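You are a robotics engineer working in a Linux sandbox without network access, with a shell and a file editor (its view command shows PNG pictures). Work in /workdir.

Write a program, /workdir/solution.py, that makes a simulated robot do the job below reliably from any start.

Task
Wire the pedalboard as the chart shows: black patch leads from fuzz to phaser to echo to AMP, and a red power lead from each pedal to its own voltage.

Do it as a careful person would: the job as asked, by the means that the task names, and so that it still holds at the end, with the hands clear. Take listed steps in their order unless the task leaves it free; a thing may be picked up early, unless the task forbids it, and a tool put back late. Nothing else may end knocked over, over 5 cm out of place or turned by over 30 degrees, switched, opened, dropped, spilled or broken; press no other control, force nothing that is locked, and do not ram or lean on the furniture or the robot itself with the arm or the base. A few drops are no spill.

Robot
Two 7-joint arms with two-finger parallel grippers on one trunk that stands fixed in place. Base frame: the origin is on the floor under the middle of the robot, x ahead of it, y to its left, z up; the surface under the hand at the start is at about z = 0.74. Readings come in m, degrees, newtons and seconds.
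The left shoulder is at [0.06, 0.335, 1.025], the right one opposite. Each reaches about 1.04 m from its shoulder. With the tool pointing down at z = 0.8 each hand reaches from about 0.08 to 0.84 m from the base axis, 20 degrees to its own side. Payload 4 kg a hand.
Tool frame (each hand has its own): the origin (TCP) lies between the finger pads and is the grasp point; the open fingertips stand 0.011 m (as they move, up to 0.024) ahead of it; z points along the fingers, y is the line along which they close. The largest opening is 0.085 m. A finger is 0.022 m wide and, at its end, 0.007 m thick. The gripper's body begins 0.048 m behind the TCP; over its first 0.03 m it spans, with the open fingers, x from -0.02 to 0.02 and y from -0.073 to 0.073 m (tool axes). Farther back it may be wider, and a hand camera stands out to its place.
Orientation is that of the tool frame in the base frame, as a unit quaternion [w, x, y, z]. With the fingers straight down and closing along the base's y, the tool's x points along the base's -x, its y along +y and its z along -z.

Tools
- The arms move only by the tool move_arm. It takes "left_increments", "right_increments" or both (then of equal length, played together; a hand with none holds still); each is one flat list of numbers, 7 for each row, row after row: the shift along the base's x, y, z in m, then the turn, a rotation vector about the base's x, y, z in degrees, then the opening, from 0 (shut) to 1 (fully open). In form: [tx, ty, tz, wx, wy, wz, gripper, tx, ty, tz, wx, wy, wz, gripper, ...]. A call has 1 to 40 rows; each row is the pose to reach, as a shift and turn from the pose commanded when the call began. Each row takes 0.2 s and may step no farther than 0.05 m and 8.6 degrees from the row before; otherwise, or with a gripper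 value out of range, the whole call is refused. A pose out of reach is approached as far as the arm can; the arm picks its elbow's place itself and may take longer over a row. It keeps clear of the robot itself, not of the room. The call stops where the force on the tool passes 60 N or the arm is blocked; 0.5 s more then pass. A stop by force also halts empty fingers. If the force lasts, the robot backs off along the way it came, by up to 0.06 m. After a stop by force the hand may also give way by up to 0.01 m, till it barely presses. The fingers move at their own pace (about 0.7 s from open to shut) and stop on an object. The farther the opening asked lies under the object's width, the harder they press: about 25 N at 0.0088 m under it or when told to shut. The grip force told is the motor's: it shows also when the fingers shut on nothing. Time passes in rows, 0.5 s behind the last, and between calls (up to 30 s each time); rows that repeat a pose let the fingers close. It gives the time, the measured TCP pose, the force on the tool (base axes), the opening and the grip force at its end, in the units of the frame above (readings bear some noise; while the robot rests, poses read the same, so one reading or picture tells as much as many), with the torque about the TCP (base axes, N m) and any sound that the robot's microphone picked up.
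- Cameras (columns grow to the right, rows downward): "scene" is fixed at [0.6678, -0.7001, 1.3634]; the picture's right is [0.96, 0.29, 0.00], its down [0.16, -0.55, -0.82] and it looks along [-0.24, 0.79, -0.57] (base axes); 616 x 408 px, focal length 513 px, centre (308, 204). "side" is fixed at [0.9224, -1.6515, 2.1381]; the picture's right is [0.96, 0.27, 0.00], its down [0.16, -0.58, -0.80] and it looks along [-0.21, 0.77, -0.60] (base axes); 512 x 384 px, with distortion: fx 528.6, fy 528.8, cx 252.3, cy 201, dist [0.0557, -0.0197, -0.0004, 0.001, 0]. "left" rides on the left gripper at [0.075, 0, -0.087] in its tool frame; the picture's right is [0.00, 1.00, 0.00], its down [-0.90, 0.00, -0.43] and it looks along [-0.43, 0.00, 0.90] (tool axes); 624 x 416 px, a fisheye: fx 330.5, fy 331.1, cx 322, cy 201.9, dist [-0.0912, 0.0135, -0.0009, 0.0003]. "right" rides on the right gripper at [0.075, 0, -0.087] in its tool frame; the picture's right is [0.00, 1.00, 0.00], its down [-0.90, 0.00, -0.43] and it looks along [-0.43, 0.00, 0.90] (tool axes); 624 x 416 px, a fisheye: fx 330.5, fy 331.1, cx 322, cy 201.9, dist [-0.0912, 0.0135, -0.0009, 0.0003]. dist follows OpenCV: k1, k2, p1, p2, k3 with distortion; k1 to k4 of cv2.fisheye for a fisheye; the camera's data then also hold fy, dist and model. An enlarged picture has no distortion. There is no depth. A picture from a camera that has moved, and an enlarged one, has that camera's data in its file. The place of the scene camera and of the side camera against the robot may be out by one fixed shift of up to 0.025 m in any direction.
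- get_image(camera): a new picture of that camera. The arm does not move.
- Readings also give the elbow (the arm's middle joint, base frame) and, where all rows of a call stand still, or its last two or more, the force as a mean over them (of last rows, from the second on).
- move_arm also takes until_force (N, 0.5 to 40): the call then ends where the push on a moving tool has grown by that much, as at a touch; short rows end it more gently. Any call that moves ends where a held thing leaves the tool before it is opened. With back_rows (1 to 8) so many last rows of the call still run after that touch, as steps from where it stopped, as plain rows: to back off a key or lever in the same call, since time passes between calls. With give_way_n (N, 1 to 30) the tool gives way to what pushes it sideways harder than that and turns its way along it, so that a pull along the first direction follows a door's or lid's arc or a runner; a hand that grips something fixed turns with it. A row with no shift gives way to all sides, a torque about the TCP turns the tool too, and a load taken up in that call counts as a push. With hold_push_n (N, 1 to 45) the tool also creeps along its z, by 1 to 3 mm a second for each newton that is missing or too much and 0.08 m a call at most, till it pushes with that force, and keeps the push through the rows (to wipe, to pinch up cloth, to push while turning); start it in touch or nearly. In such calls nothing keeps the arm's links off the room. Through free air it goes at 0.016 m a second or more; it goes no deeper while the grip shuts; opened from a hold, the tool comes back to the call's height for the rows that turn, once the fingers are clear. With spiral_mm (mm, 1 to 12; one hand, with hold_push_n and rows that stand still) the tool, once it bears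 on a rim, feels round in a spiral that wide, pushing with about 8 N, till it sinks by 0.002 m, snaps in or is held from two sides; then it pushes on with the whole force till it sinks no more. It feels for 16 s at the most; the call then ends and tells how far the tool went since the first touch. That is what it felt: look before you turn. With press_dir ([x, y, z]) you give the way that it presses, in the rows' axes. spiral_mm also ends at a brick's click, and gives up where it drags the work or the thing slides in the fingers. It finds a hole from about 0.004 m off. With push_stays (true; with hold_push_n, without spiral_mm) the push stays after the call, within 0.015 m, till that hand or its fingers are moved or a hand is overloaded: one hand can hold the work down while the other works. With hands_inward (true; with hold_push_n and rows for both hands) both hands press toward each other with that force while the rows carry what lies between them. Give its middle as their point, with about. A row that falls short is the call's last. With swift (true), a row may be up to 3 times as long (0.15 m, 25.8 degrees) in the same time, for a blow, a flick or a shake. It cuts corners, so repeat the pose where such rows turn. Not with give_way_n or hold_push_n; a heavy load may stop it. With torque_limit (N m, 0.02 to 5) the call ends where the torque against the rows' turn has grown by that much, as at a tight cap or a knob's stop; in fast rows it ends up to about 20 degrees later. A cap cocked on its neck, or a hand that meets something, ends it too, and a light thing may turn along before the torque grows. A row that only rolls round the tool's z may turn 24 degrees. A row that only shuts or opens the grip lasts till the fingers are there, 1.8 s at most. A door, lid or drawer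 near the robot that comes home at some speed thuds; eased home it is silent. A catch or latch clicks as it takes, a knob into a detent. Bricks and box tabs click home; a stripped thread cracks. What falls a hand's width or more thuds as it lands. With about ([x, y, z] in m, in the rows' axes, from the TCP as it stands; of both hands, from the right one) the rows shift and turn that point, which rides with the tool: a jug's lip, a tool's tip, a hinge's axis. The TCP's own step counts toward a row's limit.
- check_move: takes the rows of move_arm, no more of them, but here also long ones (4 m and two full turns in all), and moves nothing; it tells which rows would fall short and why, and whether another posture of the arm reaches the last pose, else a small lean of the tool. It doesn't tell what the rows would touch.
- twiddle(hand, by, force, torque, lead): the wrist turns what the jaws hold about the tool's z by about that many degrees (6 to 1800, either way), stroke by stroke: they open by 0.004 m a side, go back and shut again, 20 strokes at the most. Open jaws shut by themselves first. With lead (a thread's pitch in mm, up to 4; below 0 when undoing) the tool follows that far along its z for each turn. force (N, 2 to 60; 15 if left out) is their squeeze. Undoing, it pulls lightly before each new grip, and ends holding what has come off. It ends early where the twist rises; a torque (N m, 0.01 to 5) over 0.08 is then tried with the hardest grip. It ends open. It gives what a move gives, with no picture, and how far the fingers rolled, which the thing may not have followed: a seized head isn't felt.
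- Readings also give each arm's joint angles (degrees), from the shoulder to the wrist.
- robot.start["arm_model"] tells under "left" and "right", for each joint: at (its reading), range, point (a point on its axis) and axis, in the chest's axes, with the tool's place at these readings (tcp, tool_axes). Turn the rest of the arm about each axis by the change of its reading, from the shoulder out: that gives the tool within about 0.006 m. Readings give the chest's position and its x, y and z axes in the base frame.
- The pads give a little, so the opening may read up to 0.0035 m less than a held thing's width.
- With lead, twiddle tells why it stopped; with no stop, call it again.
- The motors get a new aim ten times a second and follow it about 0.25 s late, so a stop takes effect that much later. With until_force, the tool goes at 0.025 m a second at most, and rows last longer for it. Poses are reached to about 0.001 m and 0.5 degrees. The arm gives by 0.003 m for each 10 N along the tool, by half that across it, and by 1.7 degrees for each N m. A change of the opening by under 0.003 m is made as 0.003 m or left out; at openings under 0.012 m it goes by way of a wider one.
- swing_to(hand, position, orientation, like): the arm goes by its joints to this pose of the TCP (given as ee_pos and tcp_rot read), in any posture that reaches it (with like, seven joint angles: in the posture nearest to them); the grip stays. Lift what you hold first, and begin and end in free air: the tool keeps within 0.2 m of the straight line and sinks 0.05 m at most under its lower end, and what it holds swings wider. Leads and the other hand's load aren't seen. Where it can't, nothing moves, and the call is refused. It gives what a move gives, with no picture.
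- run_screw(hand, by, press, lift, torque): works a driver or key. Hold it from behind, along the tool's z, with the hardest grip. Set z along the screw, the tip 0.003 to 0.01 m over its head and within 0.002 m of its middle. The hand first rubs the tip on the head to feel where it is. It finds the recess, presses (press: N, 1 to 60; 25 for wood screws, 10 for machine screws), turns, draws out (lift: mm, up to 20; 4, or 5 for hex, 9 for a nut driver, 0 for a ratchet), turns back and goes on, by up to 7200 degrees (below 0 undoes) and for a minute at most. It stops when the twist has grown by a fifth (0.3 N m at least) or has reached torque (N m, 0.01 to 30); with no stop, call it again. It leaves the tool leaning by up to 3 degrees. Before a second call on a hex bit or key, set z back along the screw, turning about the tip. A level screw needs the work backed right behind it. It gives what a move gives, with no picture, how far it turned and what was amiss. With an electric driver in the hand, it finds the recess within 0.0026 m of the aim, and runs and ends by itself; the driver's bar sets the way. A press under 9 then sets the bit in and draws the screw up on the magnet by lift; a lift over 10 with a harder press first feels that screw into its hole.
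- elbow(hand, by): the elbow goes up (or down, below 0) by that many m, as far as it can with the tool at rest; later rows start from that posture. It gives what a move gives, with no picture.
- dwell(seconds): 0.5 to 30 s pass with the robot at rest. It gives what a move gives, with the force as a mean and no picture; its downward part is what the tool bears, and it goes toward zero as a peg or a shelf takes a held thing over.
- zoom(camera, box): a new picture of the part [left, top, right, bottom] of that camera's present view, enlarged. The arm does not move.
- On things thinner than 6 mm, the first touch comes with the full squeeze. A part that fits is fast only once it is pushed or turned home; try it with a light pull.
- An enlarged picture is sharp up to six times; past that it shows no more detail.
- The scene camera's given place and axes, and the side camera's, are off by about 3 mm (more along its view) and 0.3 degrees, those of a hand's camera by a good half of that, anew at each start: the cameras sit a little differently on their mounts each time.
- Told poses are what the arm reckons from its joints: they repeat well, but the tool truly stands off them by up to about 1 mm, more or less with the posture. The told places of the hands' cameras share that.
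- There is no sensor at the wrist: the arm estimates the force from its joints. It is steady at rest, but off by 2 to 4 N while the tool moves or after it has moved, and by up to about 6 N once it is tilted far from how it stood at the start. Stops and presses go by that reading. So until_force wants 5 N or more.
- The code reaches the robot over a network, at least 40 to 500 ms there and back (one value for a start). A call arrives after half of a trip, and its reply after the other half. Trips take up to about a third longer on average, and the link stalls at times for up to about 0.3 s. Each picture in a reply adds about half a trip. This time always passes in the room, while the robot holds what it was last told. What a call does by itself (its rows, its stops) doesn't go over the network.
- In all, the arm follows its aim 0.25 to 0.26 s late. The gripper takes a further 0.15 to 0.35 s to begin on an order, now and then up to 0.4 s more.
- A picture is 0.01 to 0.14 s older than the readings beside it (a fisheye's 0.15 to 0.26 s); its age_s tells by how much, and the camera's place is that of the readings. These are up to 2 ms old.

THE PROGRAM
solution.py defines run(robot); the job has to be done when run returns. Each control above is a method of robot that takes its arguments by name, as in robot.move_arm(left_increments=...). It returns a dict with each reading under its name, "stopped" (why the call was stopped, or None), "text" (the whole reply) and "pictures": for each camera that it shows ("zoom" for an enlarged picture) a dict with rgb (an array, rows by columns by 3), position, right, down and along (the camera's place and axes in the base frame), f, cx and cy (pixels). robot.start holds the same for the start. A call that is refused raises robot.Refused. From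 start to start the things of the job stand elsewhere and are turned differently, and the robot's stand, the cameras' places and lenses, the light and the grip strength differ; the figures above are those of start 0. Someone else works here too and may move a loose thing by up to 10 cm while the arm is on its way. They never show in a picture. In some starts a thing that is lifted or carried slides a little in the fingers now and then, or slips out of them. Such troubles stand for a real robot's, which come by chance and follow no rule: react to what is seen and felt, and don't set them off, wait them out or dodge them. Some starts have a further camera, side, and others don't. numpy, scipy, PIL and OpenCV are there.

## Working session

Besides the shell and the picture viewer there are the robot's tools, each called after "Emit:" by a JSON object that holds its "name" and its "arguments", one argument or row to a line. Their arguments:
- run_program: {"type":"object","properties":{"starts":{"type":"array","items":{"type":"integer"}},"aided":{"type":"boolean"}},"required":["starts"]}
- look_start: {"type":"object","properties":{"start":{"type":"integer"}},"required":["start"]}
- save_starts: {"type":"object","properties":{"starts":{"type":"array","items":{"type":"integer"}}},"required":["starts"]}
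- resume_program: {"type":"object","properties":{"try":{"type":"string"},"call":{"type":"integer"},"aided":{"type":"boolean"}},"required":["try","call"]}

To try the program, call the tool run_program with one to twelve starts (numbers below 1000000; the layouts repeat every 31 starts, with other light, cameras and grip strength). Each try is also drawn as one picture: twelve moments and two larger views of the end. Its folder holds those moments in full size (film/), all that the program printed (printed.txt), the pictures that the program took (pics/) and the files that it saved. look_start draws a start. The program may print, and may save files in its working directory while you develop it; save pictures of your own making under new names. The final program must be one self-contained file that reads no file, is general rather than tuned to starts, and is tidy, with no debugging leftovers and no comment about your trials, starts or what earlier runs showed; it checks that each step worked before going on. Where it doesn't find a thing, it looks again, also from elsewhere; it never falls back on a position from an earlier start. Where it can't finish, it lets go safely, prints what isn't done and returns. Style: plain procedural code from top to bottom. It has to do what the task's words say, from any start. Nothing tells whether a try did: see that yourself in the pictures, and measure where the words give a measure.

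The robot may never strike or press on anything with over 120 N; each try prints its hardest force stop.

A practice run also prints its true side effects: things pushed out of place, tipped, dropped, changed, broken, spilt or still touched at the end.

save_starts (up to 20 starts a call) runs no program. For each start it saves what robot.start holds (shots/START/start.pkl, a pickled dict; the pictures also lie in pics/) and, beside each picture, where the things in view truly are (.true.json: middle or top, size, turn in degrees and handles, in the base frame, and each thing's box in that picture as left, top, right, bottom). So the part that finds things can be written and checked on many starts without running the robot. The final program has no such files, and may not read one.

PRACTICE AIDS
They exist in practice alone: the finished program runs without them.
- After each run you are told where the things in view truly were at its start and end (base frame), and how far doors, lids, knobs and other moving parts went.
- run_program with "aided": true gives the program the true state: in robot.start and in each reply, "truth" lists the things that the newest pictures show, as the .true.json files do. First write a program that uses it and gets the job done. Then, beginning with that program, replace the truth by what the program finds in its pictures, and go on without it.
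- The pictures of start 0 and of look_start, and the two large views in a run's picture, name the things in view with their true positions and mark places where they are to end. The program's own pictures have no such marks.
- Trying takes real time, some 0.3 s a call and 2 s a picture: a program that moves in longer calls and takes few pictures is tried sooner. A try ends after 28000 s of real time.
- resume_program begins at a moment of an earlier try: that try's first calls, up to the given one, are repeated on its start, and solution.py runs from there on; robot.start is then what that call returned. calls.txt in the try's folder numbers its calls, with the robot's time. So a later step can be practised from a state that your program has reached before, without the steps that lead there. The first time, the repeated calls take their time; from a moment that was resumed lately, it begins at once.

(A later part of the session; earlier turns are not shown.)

```bash
cd /workdir; wc -l src/*.py; cat src/a_base.py
```

```text
  256 src/a_base.py
   77 src/b_board.py
  282 src/c_leads.py
  358 src/d_plan.py
  479 src/e_act.py
 1452 total
"""Wire the pedalboard: three black patch leads, then three red power leads."""
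import itertools

import cv2
import numpy as np
from scipy import ndimage, optimize, spatial
from scipy.spatial.transform import Rotation

UP = np.array([0.0, 0.0, 1.0])
TABLE = 0.74
JACK_Z = TABLE + 0.046
BOX_Z = (TABLE + 0.030, TABLE + 0.070)

# The board's frame: u runs along the sockets from FUZZ IN, v points out of their face.
PEDALS = (0.034, 0.154, 0.434)
SOCKETS = {
    'FUZZ 9V': 0.034, 'FUZZ OUT': 0.068,
    'PHASER IN': 0.120, 'PHASER 18V': 0.154, 'PHASER OUT': 0.188,
    'SUPPLY 9V': 0.243, 'SUPPLY 12V': 0.277, 'SUPPLY 18V': 0.311, 'AMP': 0.345,
    'ECHO IN': 0.400, 'ECHO 12V': 0.434, 'ECHO OUT': 0.468,
}
WIRING = {
    'patch': (('FUZZ OUT', 'PHASER IN'), ('PHASER OUT', 'ECHO IN'), ('ECHO OUT', 'AMP')),
    'power': (('FUZZ 9V', 'SUPPLY 9V'), ('PHASER 18V', 'SUPPLY 18V'), ('ECHO 12V', 'SUPPLY 12V')),
}

# A plug is placed by the middle of its 30 mm barrel; its cable begins TAIL behind that.
# A lead that is held up by one plug hangs down droop behind it.
PLUGS = {'patch': {'radius': 0.0065, 'tip': 0.045, 'cable': 0.0045, 'droop': 0.076},
         'power': {'radius': 0.0055, 'tip': 0.0245, 'cable': 0.0032, 'droop': 0.066}}
BARREL, TAIL, CABLE = 0.015, 0.025, 0.30

SHOULDER = {'left': np.array([0.06, 0.335, 1.025]), 'right': np.array([0.06, -0.335, 1.025])}
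PARKED = {'left': np.array([0.22, 0.62, 1.14]), 'right': np.array([0.30, -0.68, 1.14])}
UPPER_ARM, FOREARM, HAND, ELBOW = 0.421, 0.314, 0.3095, 1.35
CAMERA = np.array([0.075, 0.0, -0.087])
OPENING, FINGERTIP = 0.085, 0.024
HOVER, CARRY, HOIST, STAND_OFF = 0.065, 0.024, 0.36, 0.062
SNAG = 11.0
TILTS = [(pitch, 0) for pitch in (0, 15, -15, 30)] + [(0, roll) for roll in (9, -9, 15, -15, 20, -20)]

now = {'snapped': False}
lenses = {}


# ---------------------------------------------------------------- geometry

def heading(angle):
    a = np.radians(angle)
    return np.stack([np.cos(a), np.sin(a), np.zeros_like(a)], -1)


def bearing(d):
    return np.degrees(np.arctan2(d[..., 1], d[..., 0]))


def wrap(angle):
    return (angle + 180.0) % 360.0 - 180.0


def ramp(x, low, high):
    return np.clip((x - low) / (high - low), 0.0, 1.0)


def place(board, u, v, z):
    """Base-frame points for board coordinates; a board is (x, y, yaw)."""
    u, v, z = (np.asarray(a, float)[..., None] for a in (u, v, z))
    return np.array([board[0], board[1], 0.0]) + u * heading(board[2] - 90.0) - v * heading(board[2]) + z * UP


def on_board(board, points):
    d = np.asarray(points) - np.array([board[0], board[1], 0.0])
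    return d @ heading(board[2] - 90.0), -d @ heading(board[2])


def attitude(yaw, pitch=0.0, roll=0.0):
    """Tool axes: fingers down, camera behind the heading, fingertips pitched ahead and rolled about it."""
    return Rotation.from_euler('ZXY', [yaw, roll, -pitch], degrees=True).as_matrix() @ np.diag([-1.0, 1.0, -1.0])


def project(picture, points):
    d = np.asarray(points, float) - np.asarray(picture['position'])
    x, y, z = (d @ np.asarray(picture[axis]) for axis in ('right', 'down', 'along'))
    if picture.get('model') == 'fisheye':
        r = np.hypot(x, y) + 1e-12
        t = np.arctan2(r, z)
        scale = t * np.polyval([*picture['dist'][::-1], 1.0], t * t) / r
    else:
        scale = 1.0 / np.maximum(z, 1e-6)
        if picture.get('dist') is not None:
            k1, k2 = picture['dist'][:2]
            scale = scale * np.polyval([k2, k1, 1.0], np.minimum((x * x + y * y) * scale ** 2, 2.0))
    return np.stack([picture['f'] * x * scale + picture['cx'],
                     picture.get('fy', picture['f']) * y * scale + picture['cy']], -1)


def sample(picture, image, points, outside=0.0):
    """An image's values where a grid of points shows in the picture."""
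    pixels = np.float32(np.clip(project(picture, points), -1e4, 1e4))
    return cv2.remap(image, pixels[..., 0], pixels[..., 1], cv2.INTER_LINEAR, borderValue=(outside,) * 4)


# ---------------------------------------------------------------- moving

def note(reply):
    now.update(reply, snapped=now['snapped'] or 'heard: snap' in reply.get('text', ''))
    return reply


def tool_pose(hand):
    w, x, y, z = now[hand + '_tcp_rot']
    return np.array(now[hand + '_ee_pos']), Rotation.from_quat([x, y, z, w]).as_matrix()


def tool_angles(hand):
    yaw, roll, pitch = Rotation.from_matrix(tool_pose(hand)[1] @ np.diag([-1.0, 1.0, -1.0])).as_euler('ZXY', degrees=True)
    return np.array([yaw, -pitch, roll])


def reach_margin(hand, position, axes):
    """How far (m) the wrist is inside the arm's working range; negative outside it."""
    d = position - HAND * axes[:, 2] - SHOULDER[hand]
    span = np.linalg.norm(d)
    margin = min(0.728 - span, span - 0.248)
    if margin < 0:
        return margin
    lift = UP - d * d[2] / span ** 2
    bend = np.arccos((span ** 2 + FOREARM ** 2 - UPPER_ARM ** 2) / (2 * span * FOREARM))
    forearm = np.cos(bend) * d / span - np.sin(bend) * lift / np.linalg.norm(lift)
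    return min(margin, 0.004 * (115.0 - np.degrees(np.arccos(np.clip(forearm @ axes[:, 2], -1, 1)))))


def middle_yaw(hand, position):
    return bearing(position - SHOULDER[hand]) + (20.0 if hand == 'right' else -20.0)


def wound_yaw(hand, position, yaw):
    """The yaw, counted so that turning to it keeps the last joint away from its stop."""
    middle = middle_yaw(hand, position)
    return middle + wrap(yaw - middle)


def rows_to(hand, poses, gap):
    position, axes = tool_pose(hand)
    rows = []
    for p, angles in poses:
        turn = Rotation.from_matrix(attitude(*angles) @ axes.T).as_rotvec(degrees=True)
        rows += [*(p - position), *turn, min(gap / OPENING, 1.0)]
    return {hand + '_increments': [float(x) for x in rows]}


def route(hand, stops, step, turn):
    """Poses in small steps from where the hand is through the stops, each a position and three angles."""
    position, angles = tool_pose(hand)[0], tool_angles(hand)
    angles[0] = wound_yaw(hand, position, angles[0])
    poses = []
    for goal, goal_angles in stops:
        goal_angles = np.array([wound_yaw(hand, goal, goal_angles[0]), *goal_angles[1:]])
        count = int(max(np.linalg.norm(goal - position) / step, np.linalg.norm(goal_angles - angles) / turn)) + 1
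        for t in np.arange(1, count + 1) / count:
            poses.append((position + t * (goal - position), angles + t * (goal_angles - angles)))
        position, angles = goal, goal_angles
    return poses


def go(robot, hand, stops, gap, step=0.04, turn=8.0, settle=1, **options):
    """Move through the stops; tell whether the hand arrived."""
    poses = route(hand, stops, step, turn)
    poses += poses[-1:] * settle
    while poses:
        rows = 4 if now[hand + '_elbow'][2] > ELBOW - 0.03 and options else 10
        part, poses = poses[:rows], poses[rows:]
        reply = note(robot.move_arm(**rows_to(hand, part, gap), **options))
        if reply['stopped'] or np.linalg.norm(tool_pose(hand)[0] - part[-1][0]) > 0.006:
            log('go failed', hand, part[-1], tool_pose(hand)[0], now[hand + '_joint angles'], brief(reply))  #D
            return False
        # An upright upper arm would make the shoulder spin, so a hand that is high up has its elbow held out.
        if options and now[hand + '_elbow'][2] > ELBOW + 0.035 and part[-1][0][2] > TABLE + 0.15:
            note(robot.elbow(hand=hand, by=float(ELBOW - now[hand + '_elbow'][2])))
            log('elbow', now[hand + '_joint angles'])  #D
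    return True


def nudge(robot, hand, shift, gap, rows=1, turn=np.zeros(3)):
    """Shift and turn the aim from where it was last commanded, as is needed in contact."""
    flat = [float(x) for k in range(1, rows + 1) for x in (*(shift * k / rows), *(turn * k / rows), gap / OPENING)]
    return note(robot.move_arm(**{hand + '_increments': flat}))


def can_follow(robot, hand, stops):
    poses = route(hand, stops, 0.12, 35.0)[:40]
    reply = robot.check_move(**rows_to(hand, poses, 0.03))
    if 'fall short' in reply['text']: log('check_move', reply['text'][:400])  #D
    return 'fall short' not in reply['text']


def well_posed(hand):
    joints = now[hand + '_joint angles']
    return abs(joints[0]) < 100 and joints[1] > 0 and -100 < joints[2] < 5 and joints[5] < 0


def take_posture(robot, hand):
    """Have the elbow up and the wrist mirrored, so that the hand turns freely both ways from straight ahead."""
    if well_posed(hand):
        return
    position = tool_pose(hand)[0]
    raised = SHOULDER[hand] + 0.40 * heading(bearing(position - SHOULDER[hand])) + 0.13 * UP
    go(robot, hand, [(position * [1, 1, 0] + 1.08 * UP, tool_angles(hand)), (raised, (0, 0, 0))], 0.0, settle=0)
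    side = np.sign(SHOULDER[hand][1])
    for x, y, swivel in ((0.46, 0.20, -55), (0.50, 0.22, -65), (0.44, 0.14, -45), (0.42, 0.24, -80)):
        pose = dict(hand=hand, position=[x, side * y, 1.15], orientation=[0, 0, 1, 0])
        for postures in (['mirrored'], ['plain', 'mirrored']):
            try:
                for posture in postures:
                    wrist = [-157, -90, -35] if posture == 'mirrored' else [23, 90, 145]
                    note(robot.swing_to(like=[-20, 25, swivel, 70] + wrist, **pose))
            except robot.Refused:
                log('swing refused', hand, x, postures)  #D
                continue
            log('POSTURE', hand, now[hand + '_joint angles'])  #D
            if well_posed(hand):
                return


def mount(hand, picture):
    """A hand camera's place and axes in its tool frame."""
    position, axes = tool_pose(hand)
    found = {axis: np.asarray(picture[axis]) @ axes for axis in ('right', 'down', 'along')}
    return dict(picture, position=(picture['position'] - position) @ axes, fix=np.zeros(3), **found)


def zoom_on(robot, hand, points):
    """An enlarged picture of the part of the hand camera's view that holds the points."""
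    position, axes = tool_pose(hand)
    lens = lenses[hand]
    pixels = project(lens, (np.asarray(points) - position) @ axes)
    size = np.array(lens['rgb'].shape[1::-1])
    side = np.clip(np.ptp(pixels, axis=0).max(), 110, size.min())
    corner = np.clip((pixels.min(0) + pixels.max(0) - side) / 2, 0, size - side)
    picture = note(robot.zoom(camera=hand, box=[int(x) for x in (*corner, *(corner + side))]))['pictures']['zoom']
    return keep(dict(picture, position=picture['position'] + axes @ lens['fix']), hand)  #D
    return dict(picture, position=picture['position'] + axes @ lens['fix'])


def true_camera(robot, hand):
    """Correct the camera's place by where it sees the slit between the shut fingers."""
    position, axes = tool_pose(hand)
    z, y = np.mgrid[-0.03:0.03:0.0001, -0.012:0.012:0.0001]
    grid = position + np.dstack([np.full_like(z, 0.011), y, z]) @ axes.T
    picture = zoom_on(robot, hand, grid[::599, ::239].reshape(-1, 3))
    across = ndimage.gaussian_filter1d(sample(picture, np.float32(picture['rgb']).mean(2), grid)[280:440].mean(0), 4)
    slit = (np.minimum(np.roll(across, 22), np.roll(across, -22)) - across)[70:170]
    if slit.max() > 0.2 * across.max():
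        lenses[hand]['fix'][1] -= y[0, 70 + slit.argmax()]
    log('camera', hand, lenses[hand]['fix'], slit.max() / across.max())  #D
```

```bash
cd /workdir; cat src/d_plan.py
```

```text
# ---------------------------------------------------------------- choosing a grip

def beneath(points):
    return points * [1, 1, 0] + (TABLE + 0.005) * UP


def map_room(plan, leads, plugs):
    """Add to the plan the places taken by cables and plugs, and how far each place is from them."""
    taken = np.uint8(np.maximum(plan['patch'], plan['power']) > 0.45)
    hanging = [lead['path'][k:k + 2] for lead in leads if lead['path'] is not None
               for k in np.flatnonzero(lead['path'][:-1, 2] > TABLE + 0.009)]
    for piece in hanging:
        paint(plan, taken, piece, 9, 0)
    for piece in hanging:
        paint(plan, taken, beneath(piece), 4, 1)
    for plug in plugs:
        shape = PLUGS[plug['kind']]
        paint(plan, taken, beneath(plug_line(plug, -0.010, 0.011)), int(2000 * shape['radius']) - 1, 1)
        paint(plan, taken, beneath(plug_line(plug, BARREL, shape['tip'] - 0.002)), 5, 1)
    plan.update(plugs=plugs, taken=taken, room=ndimage.distance_transform_edt(taken == 0) / 1000)


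def without(plan, lead):
    """The plan with the room that there will be once the lead is lifted."""
    taken = plan['taken'].copy()
    paint(plan, taken, lead['path'], 11, 0)
    for plug in filter(None, lead['ends']):
        paint(plan, taken, plug_line(plug, -TAIL, PLUGS[plug['kind']]['tip']), 19, 0)
    return dict(plan, room=ndimage.distance_transform_edt(taken == 0) / 1000)


def map_overhead(plan, leads, sockets):
    """Add to the plan the points that a plug may lie under: cables, seated plugs and the board's front edge."""
    board = plan['frame']
    points = [lead['path'] for lead in leads if lead['path'] is not None]
    points += [place(board, SOCKETS[socket], np.arange(0.0, 0.045, 0.005), JACK_Z) for socket in sockets]
    plan['overhead'] = np.vstack(points + [place(board, np.arange(-0.03, 0.5, 0.005), 0.012, BOX_Z[0])])


def way_out(plan, plug):
    """How far the plug must be drawn back so that it lifts nothing with its front."""
    tip = PLUGS[plug['kind']]['tip']
    behind, across, _ = ((plan['overhead'] - plug['centre']) @ attitude(plug['yaw'])).T
    crossing = (abs(across) < 0.007) & (behind < 0.0) & (-behind < tip + 0.004)
    return np.max(tip + 0.012 + behind[crossing], initial=0.0)


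def room_at(plan, points):
    return read(plan, 'room', beneath(points))


def finger_room(plan, position, axes, gap):
    """How far the nearest cable or plug is from the middle of either fingertip."""
    x, y = np.meshgrid(np.linspace(-0.009, 0.009, 5), [-gap / 2 - 0.0035, gap / 2 + 0.0035])
    return room_at(plan, position + np.c_[x.ravel(), y.ravel(), np.full(10, FINGERTIP)] @ axes.T).min()


def hand_shape(gap):
    """Points on the outside of the gripper and its camera, in the tool frame."""
    z = np.linspace(FINGERTIP, -0.1, 22)
    levels = [-0.1, -0.068, -0.027, -0.013, FINGERTIP]
    x = np.interp(z, levels, [0.042, 0.022, 0.016, 0.012, 0.011])
    y = np.interp(z, levels, [0.045, 0.067, gap / 2 + 0.032, gap / 2 + 0.014, gap / 2 + 0.007])
    camera = [(a, b, c) for a, c in ((0.098, -0.072), (0.075, -0.082), (0.055, -0.09)) for b in (-0.025, 0, 0.025)]
    return np.vstack([np.c_[a * x, b * y, z] for a in (-1, 1) for b in (-1, 0, 1)] + [camera])


def board_room(job, position, axes, gap):
    """How far the hand, coming down from above, stays from the board, its knobs and the seated plugs."""
    solids = [(-0.03, 0.498, -0.12, 0.011, BOX_Z[0]), (-0.016, 0.484, -0.1, 0.0, BOX_Z[1]),
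              (-0.005, 0.473, -0.1, -0.02, BOX_Z[1] + 0.017), (-0.1, 0.6, -0.4, -0.11, 1.06)]
    solids += [(SOCKETS[s] - 0.007, SOCKETS[s] + 0.007, 0.0, 0.042, JACK_Z + 0.007) for s in filled(job)]
    points = position + hand_shape(gap) @ axes.T
    u, v = on_board(job['board'], points)
    u0, u1, v0, v1, top = np.array(solids).T[..., None]
    return np.max([u0 - u, u - u1, v0 - v, v - v1, points[:, 2] - top], axis=0).min()


def filled(job):
    return [socket for kind in PLUGS for sockets in job['seated'][kind] for socket in sockets]


def failures(job, point):
    return sum(np.linalg.norm(point - earlier) < 0.012 for earlier in job['failed'])


def grip_pose(point, angles, gap, ahead, floor):
    """Where the TCP stands to take a thing lying along the yaw, with the fingertips that far above the table."""
    axes = attitude(*angles)
    lowest = min((axes @ (x, y, FINGERTIP))[2] for x in (-0.011, 0.011) for y in (-gap / 2 - 0.007, gap / 2 + 0.007))
    upward = -attitude(angles[0], 0.0, angles[2])[:, 2]
    position = point + ahead * heading(angles[0])
    return position + upward * (TABLE + floor - lowest - position[2]) / upward[2]


def holding(held, centre, angles):
    """The stop at which a point held in the tool frame comes to a place."""
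    return centre - attitude(*angles) @ held, tuple(angles)


def worst_reach(hand, stops):
    """The smallest reach margin along a way, also counting the room left in the wrist's last joint."""
    margin = np.inf
    for (start, first), (end, last) in zip(stops, stops[1:]):
        first, last = (np.array([wound_yaw(hand, p, a[0]), *a[1:]]) for p, a in ((start, first), (end, last)))
        for t in np.linspace(0, 1, 2 + int(np.linalg.norm(end - start) / 0.05)):
            position, angles = start + t * (end - start), first + t * (last - first)
            twist = abs(angles[0] - middle_yaw(hand, position))
            margin = min(margin, reach_margin(hand, position, attitude(*angles)), 0.002 * (172.0 - twist))
            if margin < 0:
                return margin
    return margin


def socket_stop(board, grip, depth, rise=0.0):
    """The stop at which the held plug's tip is that deep in its socket."""
    centre = place(board, SOCKETS[grip['socket']], PLUGS[grip['kind']]['tip'] - depth, JACK_Z + rise)
    return holding(grip['held'], centre, (board[2], grip['angles'][1], grip['lean']))


def stand_off(board, grip, rise):
    return socket_stop(board, grip, PLUGS[grip['kind']]['tip'] - STAND_OFF, rise)


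def viewing_stop(board, grip):
    """Before the socket, so high that the camera sees the barrel's front against the board's dark edge."""
    return stand_off(board, grip, np.clip(0.036 * np.tan(np.radians(48.0 - grip['angles'][1])) - 0.030, -0.008, 0.02))


def take_grip(grip, point, yaw):
    """The grip, set on a point of a lead that runs along the yaw."""
    angles = (yaw, *grip['angles'][1:])
    position = grip_pose(point, angles, grip['gap'], grip['ahead'], grip['floor'])
    return dict(grip, angles=angles, position=position, held=(point - position) @ attitude(*angles))


def grip_stops(grip):
    return [(grip['position'] + HOVER * UP, grip['angles']), (grip['position'], grip['angles'])]


def hoist_stops(board, grip):
    """Up till the whole lead hangs free, then down so that its other plug comes to lie on its bed."""
    centre, yaw = grip['landing']
    shape, angles = PLUGS[grip['kind']], (board[2], 28.0, 0.0)
    start = grip['plug']['centre'] - grip['retreat'] * heading(grip['angles'][0])
    foot = centre + (shape['tip'] - 0.006) * heading(yaw) + shape['droop'] * heading(board[2])
    slant = grip['slant'] * (foot - start)
    stops = [holding(grip['held'], start + 0.6 * slant + 0.19 * UP, grip['angles']),
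             holding(grip['held'], start + slant + HOIST * UP, angles)]
    for back, height in ((0.0, HOIST), (0.0, HOIST - 0.055), (0.06, 0.215), (0.10, 0.145)):
        stops.append(holding(grip['held'], foot - back * heading(yaw) + height * UP, angles))
    return stops + [stand_off(board, grip, 0.07)]


def carry_stops(board, grip):
    """From the table to just before the socket: drawn clear, lifted, hoisted if the lead is loose, across and down."""
    clear = grip['position'] - grip['retreat'] * heading(grip['angles'][0])
    stops = [(clear + 0.002 * UP, grip['angles']), (clear + (JACK_Z + CARRY - TABLE - 0.006) * UP, grip['angles'])]
    stops += hoist_stops(board, grip) if 'landing' in grip else []
    return stops + [stand_off(board, grip, CARRY), viewing_stop(board, grip)]


def fit_fingers(job, plan, grip, point, yaw, least_room):
    """The grip set on the point with the opening that has most room, and a cost for its tightness; or None."""
    options = []
    for play, tightness in ((0.011, 0.0), (0.0075, 1.0), (0.005, 2.5)):
        fitted = take_grip(dict(grip, gap=grip['width'] + play), point, yaw)
        axes = attitude(*fitted['angles'])
        room = finger_room(plan, fitted['position'], axes, fitted['gap'])
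        if room >= least_room and board_room(job, fitted['position'], axes, fitted['gap']) > 0.003:
            options.append(dict(fitted, cost=tightness + 2 * ramp(room, 0.007, 0.004) + 12 * ramp(room, 0.004, 0.0)))
            if room > 0.0055:
                break
    return min(options, key=lambda option: option['cost'], default=None)


def plugging_grips(job, plan, plug, socket):
    """The ways to take a plug so that it can go straight into the socket, each with a cost."""
    if not plug or within(job['table'], plug['centre']) < 0.0 or failures(job, plug['centre']) % 3 == 2:
        return []
    shape, board, grips = PLUGS[plug['kind']], job['board'], []
    common = {'kind': plug['kind'], 'plug': plug, 'socket': socket, 'width': 2 * shape['radius'], 'floor': 0.0007,
              'rest': 0.0, 'turn': 0, 'retreat': way_out(plan, plug)}
    for pitch, roll, back in itertools.product((8, 15, 0, 22, 29, -6), (0, -5, 5), (0.0, 0.005)):
        front = FINGERTIP * np.sin(np.radians(pitch)) + 0.011 * np.cos(np.radians(pitch))
        grip = dict(common, angles=(0, pitch, roll), ahead=BARREL - 0.004 - front - back)
        grip = fit_fingers(job, plan, grip, plug['centre'], plug['yaw'], 0.0042)
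        if not grip or board_room(job, carry_stops(board, dict(grip, lean=0))[0][0], attitude(*grip['angles']), grip['gap']) < 0.002:
            continue
        cost = grip['cost'] + 0.06 * abs(pitch - 10) + 0.3 * abs(roll) + 150 * back + 40 * grip['retreat']
        cost += 2.5 * failures(job, plug['centre']) + 4 * ramp(plug['score'], 0.65, 0.4)
        for hand in SHOULDER:
            for lean in (0, -12, 12):
                option = dict(grip, hand=hand, lean=lean)
                home = socket_stop(board, option, shape['tip'] - BARREL + 0.008)
                margin = worst_reach(hand, grip_stops(option) + carry_stops(board, option) + [home])
                if margin > 0.004:
                    extra = 0.1 * abs(lean) + 2.5 * ramp(margin, 0.035, 0.004) + (1.5 if hand == 'left' else 0)
                    grips.append(dict(option, cost=cost + extra))
                if margin > 0.03:
                    break
    return grips


def turning(path):
    return wrap(np.diff(bearing(np.diff(path, axis=0)))).sum()


def clear_of(board, connections, points):
    """How far points are from where these leads will hang, or from where their plugs will bar the hand."""
    x, spots = np.linspace(-1, 1, 41), [(-1.0, -1.0)]
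    for sockets in connections:
        low, high = min(SOCKETS[s] for s in sockets), max(SOCKETS[s] for s in sockets)
        sag = min(np.sqrt(0.136 ** 2 - (high - low) ** 2 / 4), 0.11) if high > low else 0.0
        for share in (1.0, 0.7, 0.4) if high - low < 0.14 else (1.0,):
            spots += zip((low + high + x * (high - low)) / 2, 0.045 + share * sag * (1 - x * x) ** 0.7)
        spots += itertools.product((low, high), (0.02, 0.04, 0.062))
    return spatial.cKDTree(spots).query(np.stack(on_board(board, points), -1))[0]


def made(job):
    return [sockets for kind in PLUGS for sockets in job['seated'][kind] if sockets]


def exposure(board, lead, connections):
    """How surely these connections will leave neither plug of a loose lead where it can be taken, from 0 to 1."""
    centres = np.array([plug['centre'] for plug in lead['ends'] if plug])
    return np.maximum(ramp(clear_of(board, connections, centres), 0.04, 0.02), ramp(on_board(board, centres)[1], 0.064, 0.054)).min()


def bed_costs(job, plan, centres, yaws, connections):
    """How badly plugs would lie at these places: crowded, near an edge or the board, covered or hard to reach."""
    board = job['board']
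    along, across = (g.reshape(-1, 1, 1) for g in np.meshgrid((-0.025, -0.012, 0.0, 0.012, 0.025), (-0.012, 0.0, 0.012)))
    bed = centres + along * heading(yaws) + across * heading(yaws + 90.0)
    (u, v), room = on_board(board, bed), room_at(plan, bed)
    cost = 5 * ramp(room.min(0), 0.016, 0.0) + 5 * ramp(room, 0.03, 0.0).mean(0) + 12 * ramp(clear_of(board, connections, centres), 0.04, 0.02)
    cost += 10 * ramp(within(job['table'], bed).min(0), 0.04, 0.0) + 10 * ramp(v.min(0), 0.075, 0.03) + 4 * ramp(u.max(0), 0.51, 0.53)
    spans = {hand: np.linalg.norm((centres - 0.04 * heading(yaws) - SHOULDER[hand])[:, :2], axis=1) for hand in SHOULDER}
    return cost + np.minimum(6 * ramp(abs(spans['right'] - 0.485), 0.2, 0.25), 2.5 + 6 * ramp(spans['left'], 0.64, 0.7))


def landings(job, plan, lead, socket, other):
    """Beds for the plug of a hoisted lead that is to go to the other socket, best first, each with its cost."""
    board = job['board']
    u, v, turn = (g.ravel() for g in np.meshgrid(np.arange(-0.03, 0.53, 0.01), np.arange(0.07, 0.26, 0.01), np.arange(-135, 136, 15)))
    centres, yaws = place(board, u, v, TABLE + 0.006), board[2] + turn
    bends = centres - 0.15 * heading(yaws)
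    strain = np.linalg.norm(bends - place(board, SOCKETS[socket], 0.15, TABLE + 0.006), axis=1)
    near = (strain < 0.13) & (np.hypot(u - SOCKETS[socket], v - 0.04) < 0.25)
    cost = bed_costs(job, without(plan, lead), centres[near], yaws[near], made(job))
    cost += 4 * ramp(strain[near], 0.06, 0.13) + 2 * ramp(abs(turn[near]), 90, 135) + 2 * ramp(within(job['table'], bends[near]), 0.0, -0.05)
    to_left = np.sum((place(board, SOCKETS[socket], 0.0, TABLE) - centres[near]) * heading(yaws[near] + 90.0), 1)
    cost += 5 * ramp(to_left * np.sign(SOCKETS[other] - SOCKETS[socket]), 0.04, 0.0)
    return [(cost[i], (centres[near][i], yaws[near][i])) for i in np.argsort(cost)[:400]]


def hoisting(board, grip, beds):
    """The grip with the best of the beds that the arm can serve, or None."""
    for cost, landing in beds:
        option = dict(grip, landing=landing, slant=1.0, cost=grip['cost'] + cost)
        if worst_reach(grip['hand'], hoist_stops(board, option)[2:]) > 0.01:
            for slant in (0.0, 0.3, 0.6, 1.0, 1.4):
                if worst_reach(grip['hand'], carry_stops(board, dict(option, slant=slant))[1:5]) > 0.004:
                    return dict(option, slant=slant)
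    return None


def first_end_grips(job, plan, lead, socket, other):
    """The ways to hoist a loose lead by either end and plug that into the socket. Leads soon covered cost less."""
    board, kind, grips = job['board'], lead['ends'][0]['kind'], []
    urgency = 3 * exposure(board, lead, made(job) + list(WIRING[kind][:2])) - 8 * on_board(board, lead['path'])[1].mean()
    beds = landings(job, plan, lead, socket, other)
    for plug in lead['ends']:
        options = sorted(plugging_grips(job, plan, plug, socket), key=lambda grip: grip['cost'])
        grips += [hoisting(board, grip, beds) for hand in SHOULDER for grip in [g for g in options if g['hand'] == hand][:3]]
    return [dict(grip, cost=grip['cost'] - urgency) for grip in grips if grip]


def lead_points(lead, end):
    """Places to take hold of a lead near one end: point, yaw toward that end, way on to the barrel, thickness."""
    plug, points = lead['ends'][end], []
    kind = next(e for e in lead['ends'] if e)['kind']
    if plug:
        spots = [(-0.004, 2 * PLUGS[kind]['radius']), (-0.012, 2 * PLUGS[kind]['radius'])] + [(0.03, 0.0063)] * (kind == 'patch')
        points = [(plug['centre'] + s * heading(plug['yaw']), plug['yaw'], -s, width) for s, width in spots]
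    path = lead['path'] if end == 0 else lead['path'][::-1]
    for k in range(3, len(path) - 3, 2):
        rest = TAIL + 0.005 * k
        if path[k, 2] < TABLE + 0.006 and abs(turning(path[k - 3:k + 4])) < 50 and rest < 0.24:
            points.append((path[k] * [1, 1, 0] + (TABLE + 0.002) * UP, bearing(path[k - 2] - path[k + 2]), rest, PLUGS[kind]['cable']))
    return points


def shifting_grips(job, plan, lead, end, leads):
    """The ways to take hold of a lead so as to lay one of its plugs somewhere better, each with a cost."""
    others = np.vstack([np.zeros((1, 3))] + [other['path'] for other in leads if other is not lead and other['path'] is not None])
    plug, grips = lead['ends'][end], []
    common = {'lead': lead, 'end': end, 'retreat': way_out(plan, plug) if plug else 0.0}
    for point, yaw, rest, width in lead_points(lead, end):
        thick = width > 0.01
        if within(job['table'], point) < 0.006:
            continue
        crowding = 0.0 if thick else 6 * ramp(np.linalg.norm((others - point)[:, :2], axis=1).min(), 0.012, 0.006)
        for turn, (pitch, roll) in itertools.product((0, 180), TILTS):
            grip = dict(common, angles=(0, pitch, roll), ahead=-FINGERTIP * np.sin(np.radians(pitch)), width=width, rest=rest, yaw=yaw,
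                        point=point, turn=turn, floor=0.0005 if thick and not roll else -0.0007, plug=plug if rest < TAIL else None)
            grip = fit_fingers(job, plan, grip, point, yaw + turn, 0.0) if thick or not roll else None
            for hand in SHOULDER if grip else ():
                margin = worst_reach(hand, grip_stops(grip))
                cost = grip['cost'] + crowding + 30 * abs(rest) + 0.03 * abs(pitch) + 0.08 * abs(roll) + 0.002 * turn
                cost += 2.5 * failures(job, point) + 1.5 * ramp(margin, 0.03, 0.004) + (0.7 if hand == 'left' else 0)
                if margin > 0.004:
                    grips.append(dict(grip, hand=hand, cost=cost))
    return grips


def lay_choices(board, grip):
    """Places for the gripped point, with the yaws that its plug gets there: turned by the hand, or trailing."""
    turns = np.arange(-120, 121, 20) if grip['plug'] else [0]
    u, v, turn = (g.ravel() for g in np.meshgrid(np.arange(0.04, 0.55, 0.012), np.arange(0.062, 0.28, 0.012), turns))
    points = place(board, u, v, grip['point'][2])
    if grip['plug']:
        return points, grip['yaw'] + turn
    lead, end = grip['lead'], grip['end']
    back = (lead['ends'][end]['centre'] if lead['ends'][end] else lead['path'][-end]) - points
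    taut = np.linalg.norm(back[:, :2], axis=1) > grip['rest'] + 0.015
    taut &= abs(wrap(bearing(back) - grip['yaw'])) < 120
    return points[taut], bearing(back[taut])


def lay_stops(job, plan, grip, connections):
    """The stops that lay the gripped plug on a free part of the table, clear of the connections, and their cost."""
    board, mate = job['board'], grip['lead']['ends'][1 - grip['end']]
    points, yaws = lay_choices(board, grip)
    centres, turn, shift = points + grip['rest'] * heading(yaws), wrap(yaws - grip['yaw']), points - grip['point']
    distance = np.linalg.norm(shift, axis=1)
    cost = bed_costs(job, plan, centres, yaws, connections) + 3 * ramp(room_at(plan, points), 0.012, 0.0)
    cost += 8 * ramp(within(job['table'], points), 0.025, 0.0) + 2 * ramp(abs(wrap(yaws - board[2])), 120, 180)
    cost += 16 * distance + 0.02 * abs(turn) + 6 * ramp(distance, 0.04, 0.02)
    for other in plan['plugs']:
        if other is not grip['lead']['ends'][grip['end']]:
            offset = other['centre'] - grip['point']
            nearest = np.clip(shift @ offset / (distance ** 2 + 1e-9), 0, 1)[:, None] * shift
            cost += 3 * ramp(np.linalg.norm(offset - nearest, axis=1), 0.025, 0.012)
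    if mate:
        span = np.linalg.norm(points - 0.03 * heading(yaws) - mate['centre'] + 0.05 * heading(mate['yaw']), axis=1)
        cost += (300 if 'socket' in mate else 40) * np.maximum(span - (CABLE - 0.05 - max(grip['rest'], 0.0)), 0)
    clear = grip['position'] - grip['retreat'] * heading(grip['yaw']) + 0.003 * UP
    lift = (0.055 if grip['plug'] else 0.02 if grip['lead']['ends'][grip['end']] else 0.04 + 0.5 * grip['rest']) * UP
    for i in np.argsort(cost)[:300]:
        angles = (grip['angles'][0] + turn[i], grip['angles'][1], 0.0)
        goal = holding(grip['held'], points[i] + 0.002 * UP, angles)[0]
        stops = [(clear, grip['angles']), (clear + lift, grip['angles']), (goal + lift, angles), (goal, angles)]
        if min(board_room(job, p, attitude(*a), grip['gap']) for p, a in stops) > 0.002 and worst_reach(grip['hand'], stops) > 0.006:
            return dict(grip, stops=stops, bed=centres[i], bed_yaw=yaws[i], cost=grip['cost'] + cost[i])
    return None
```

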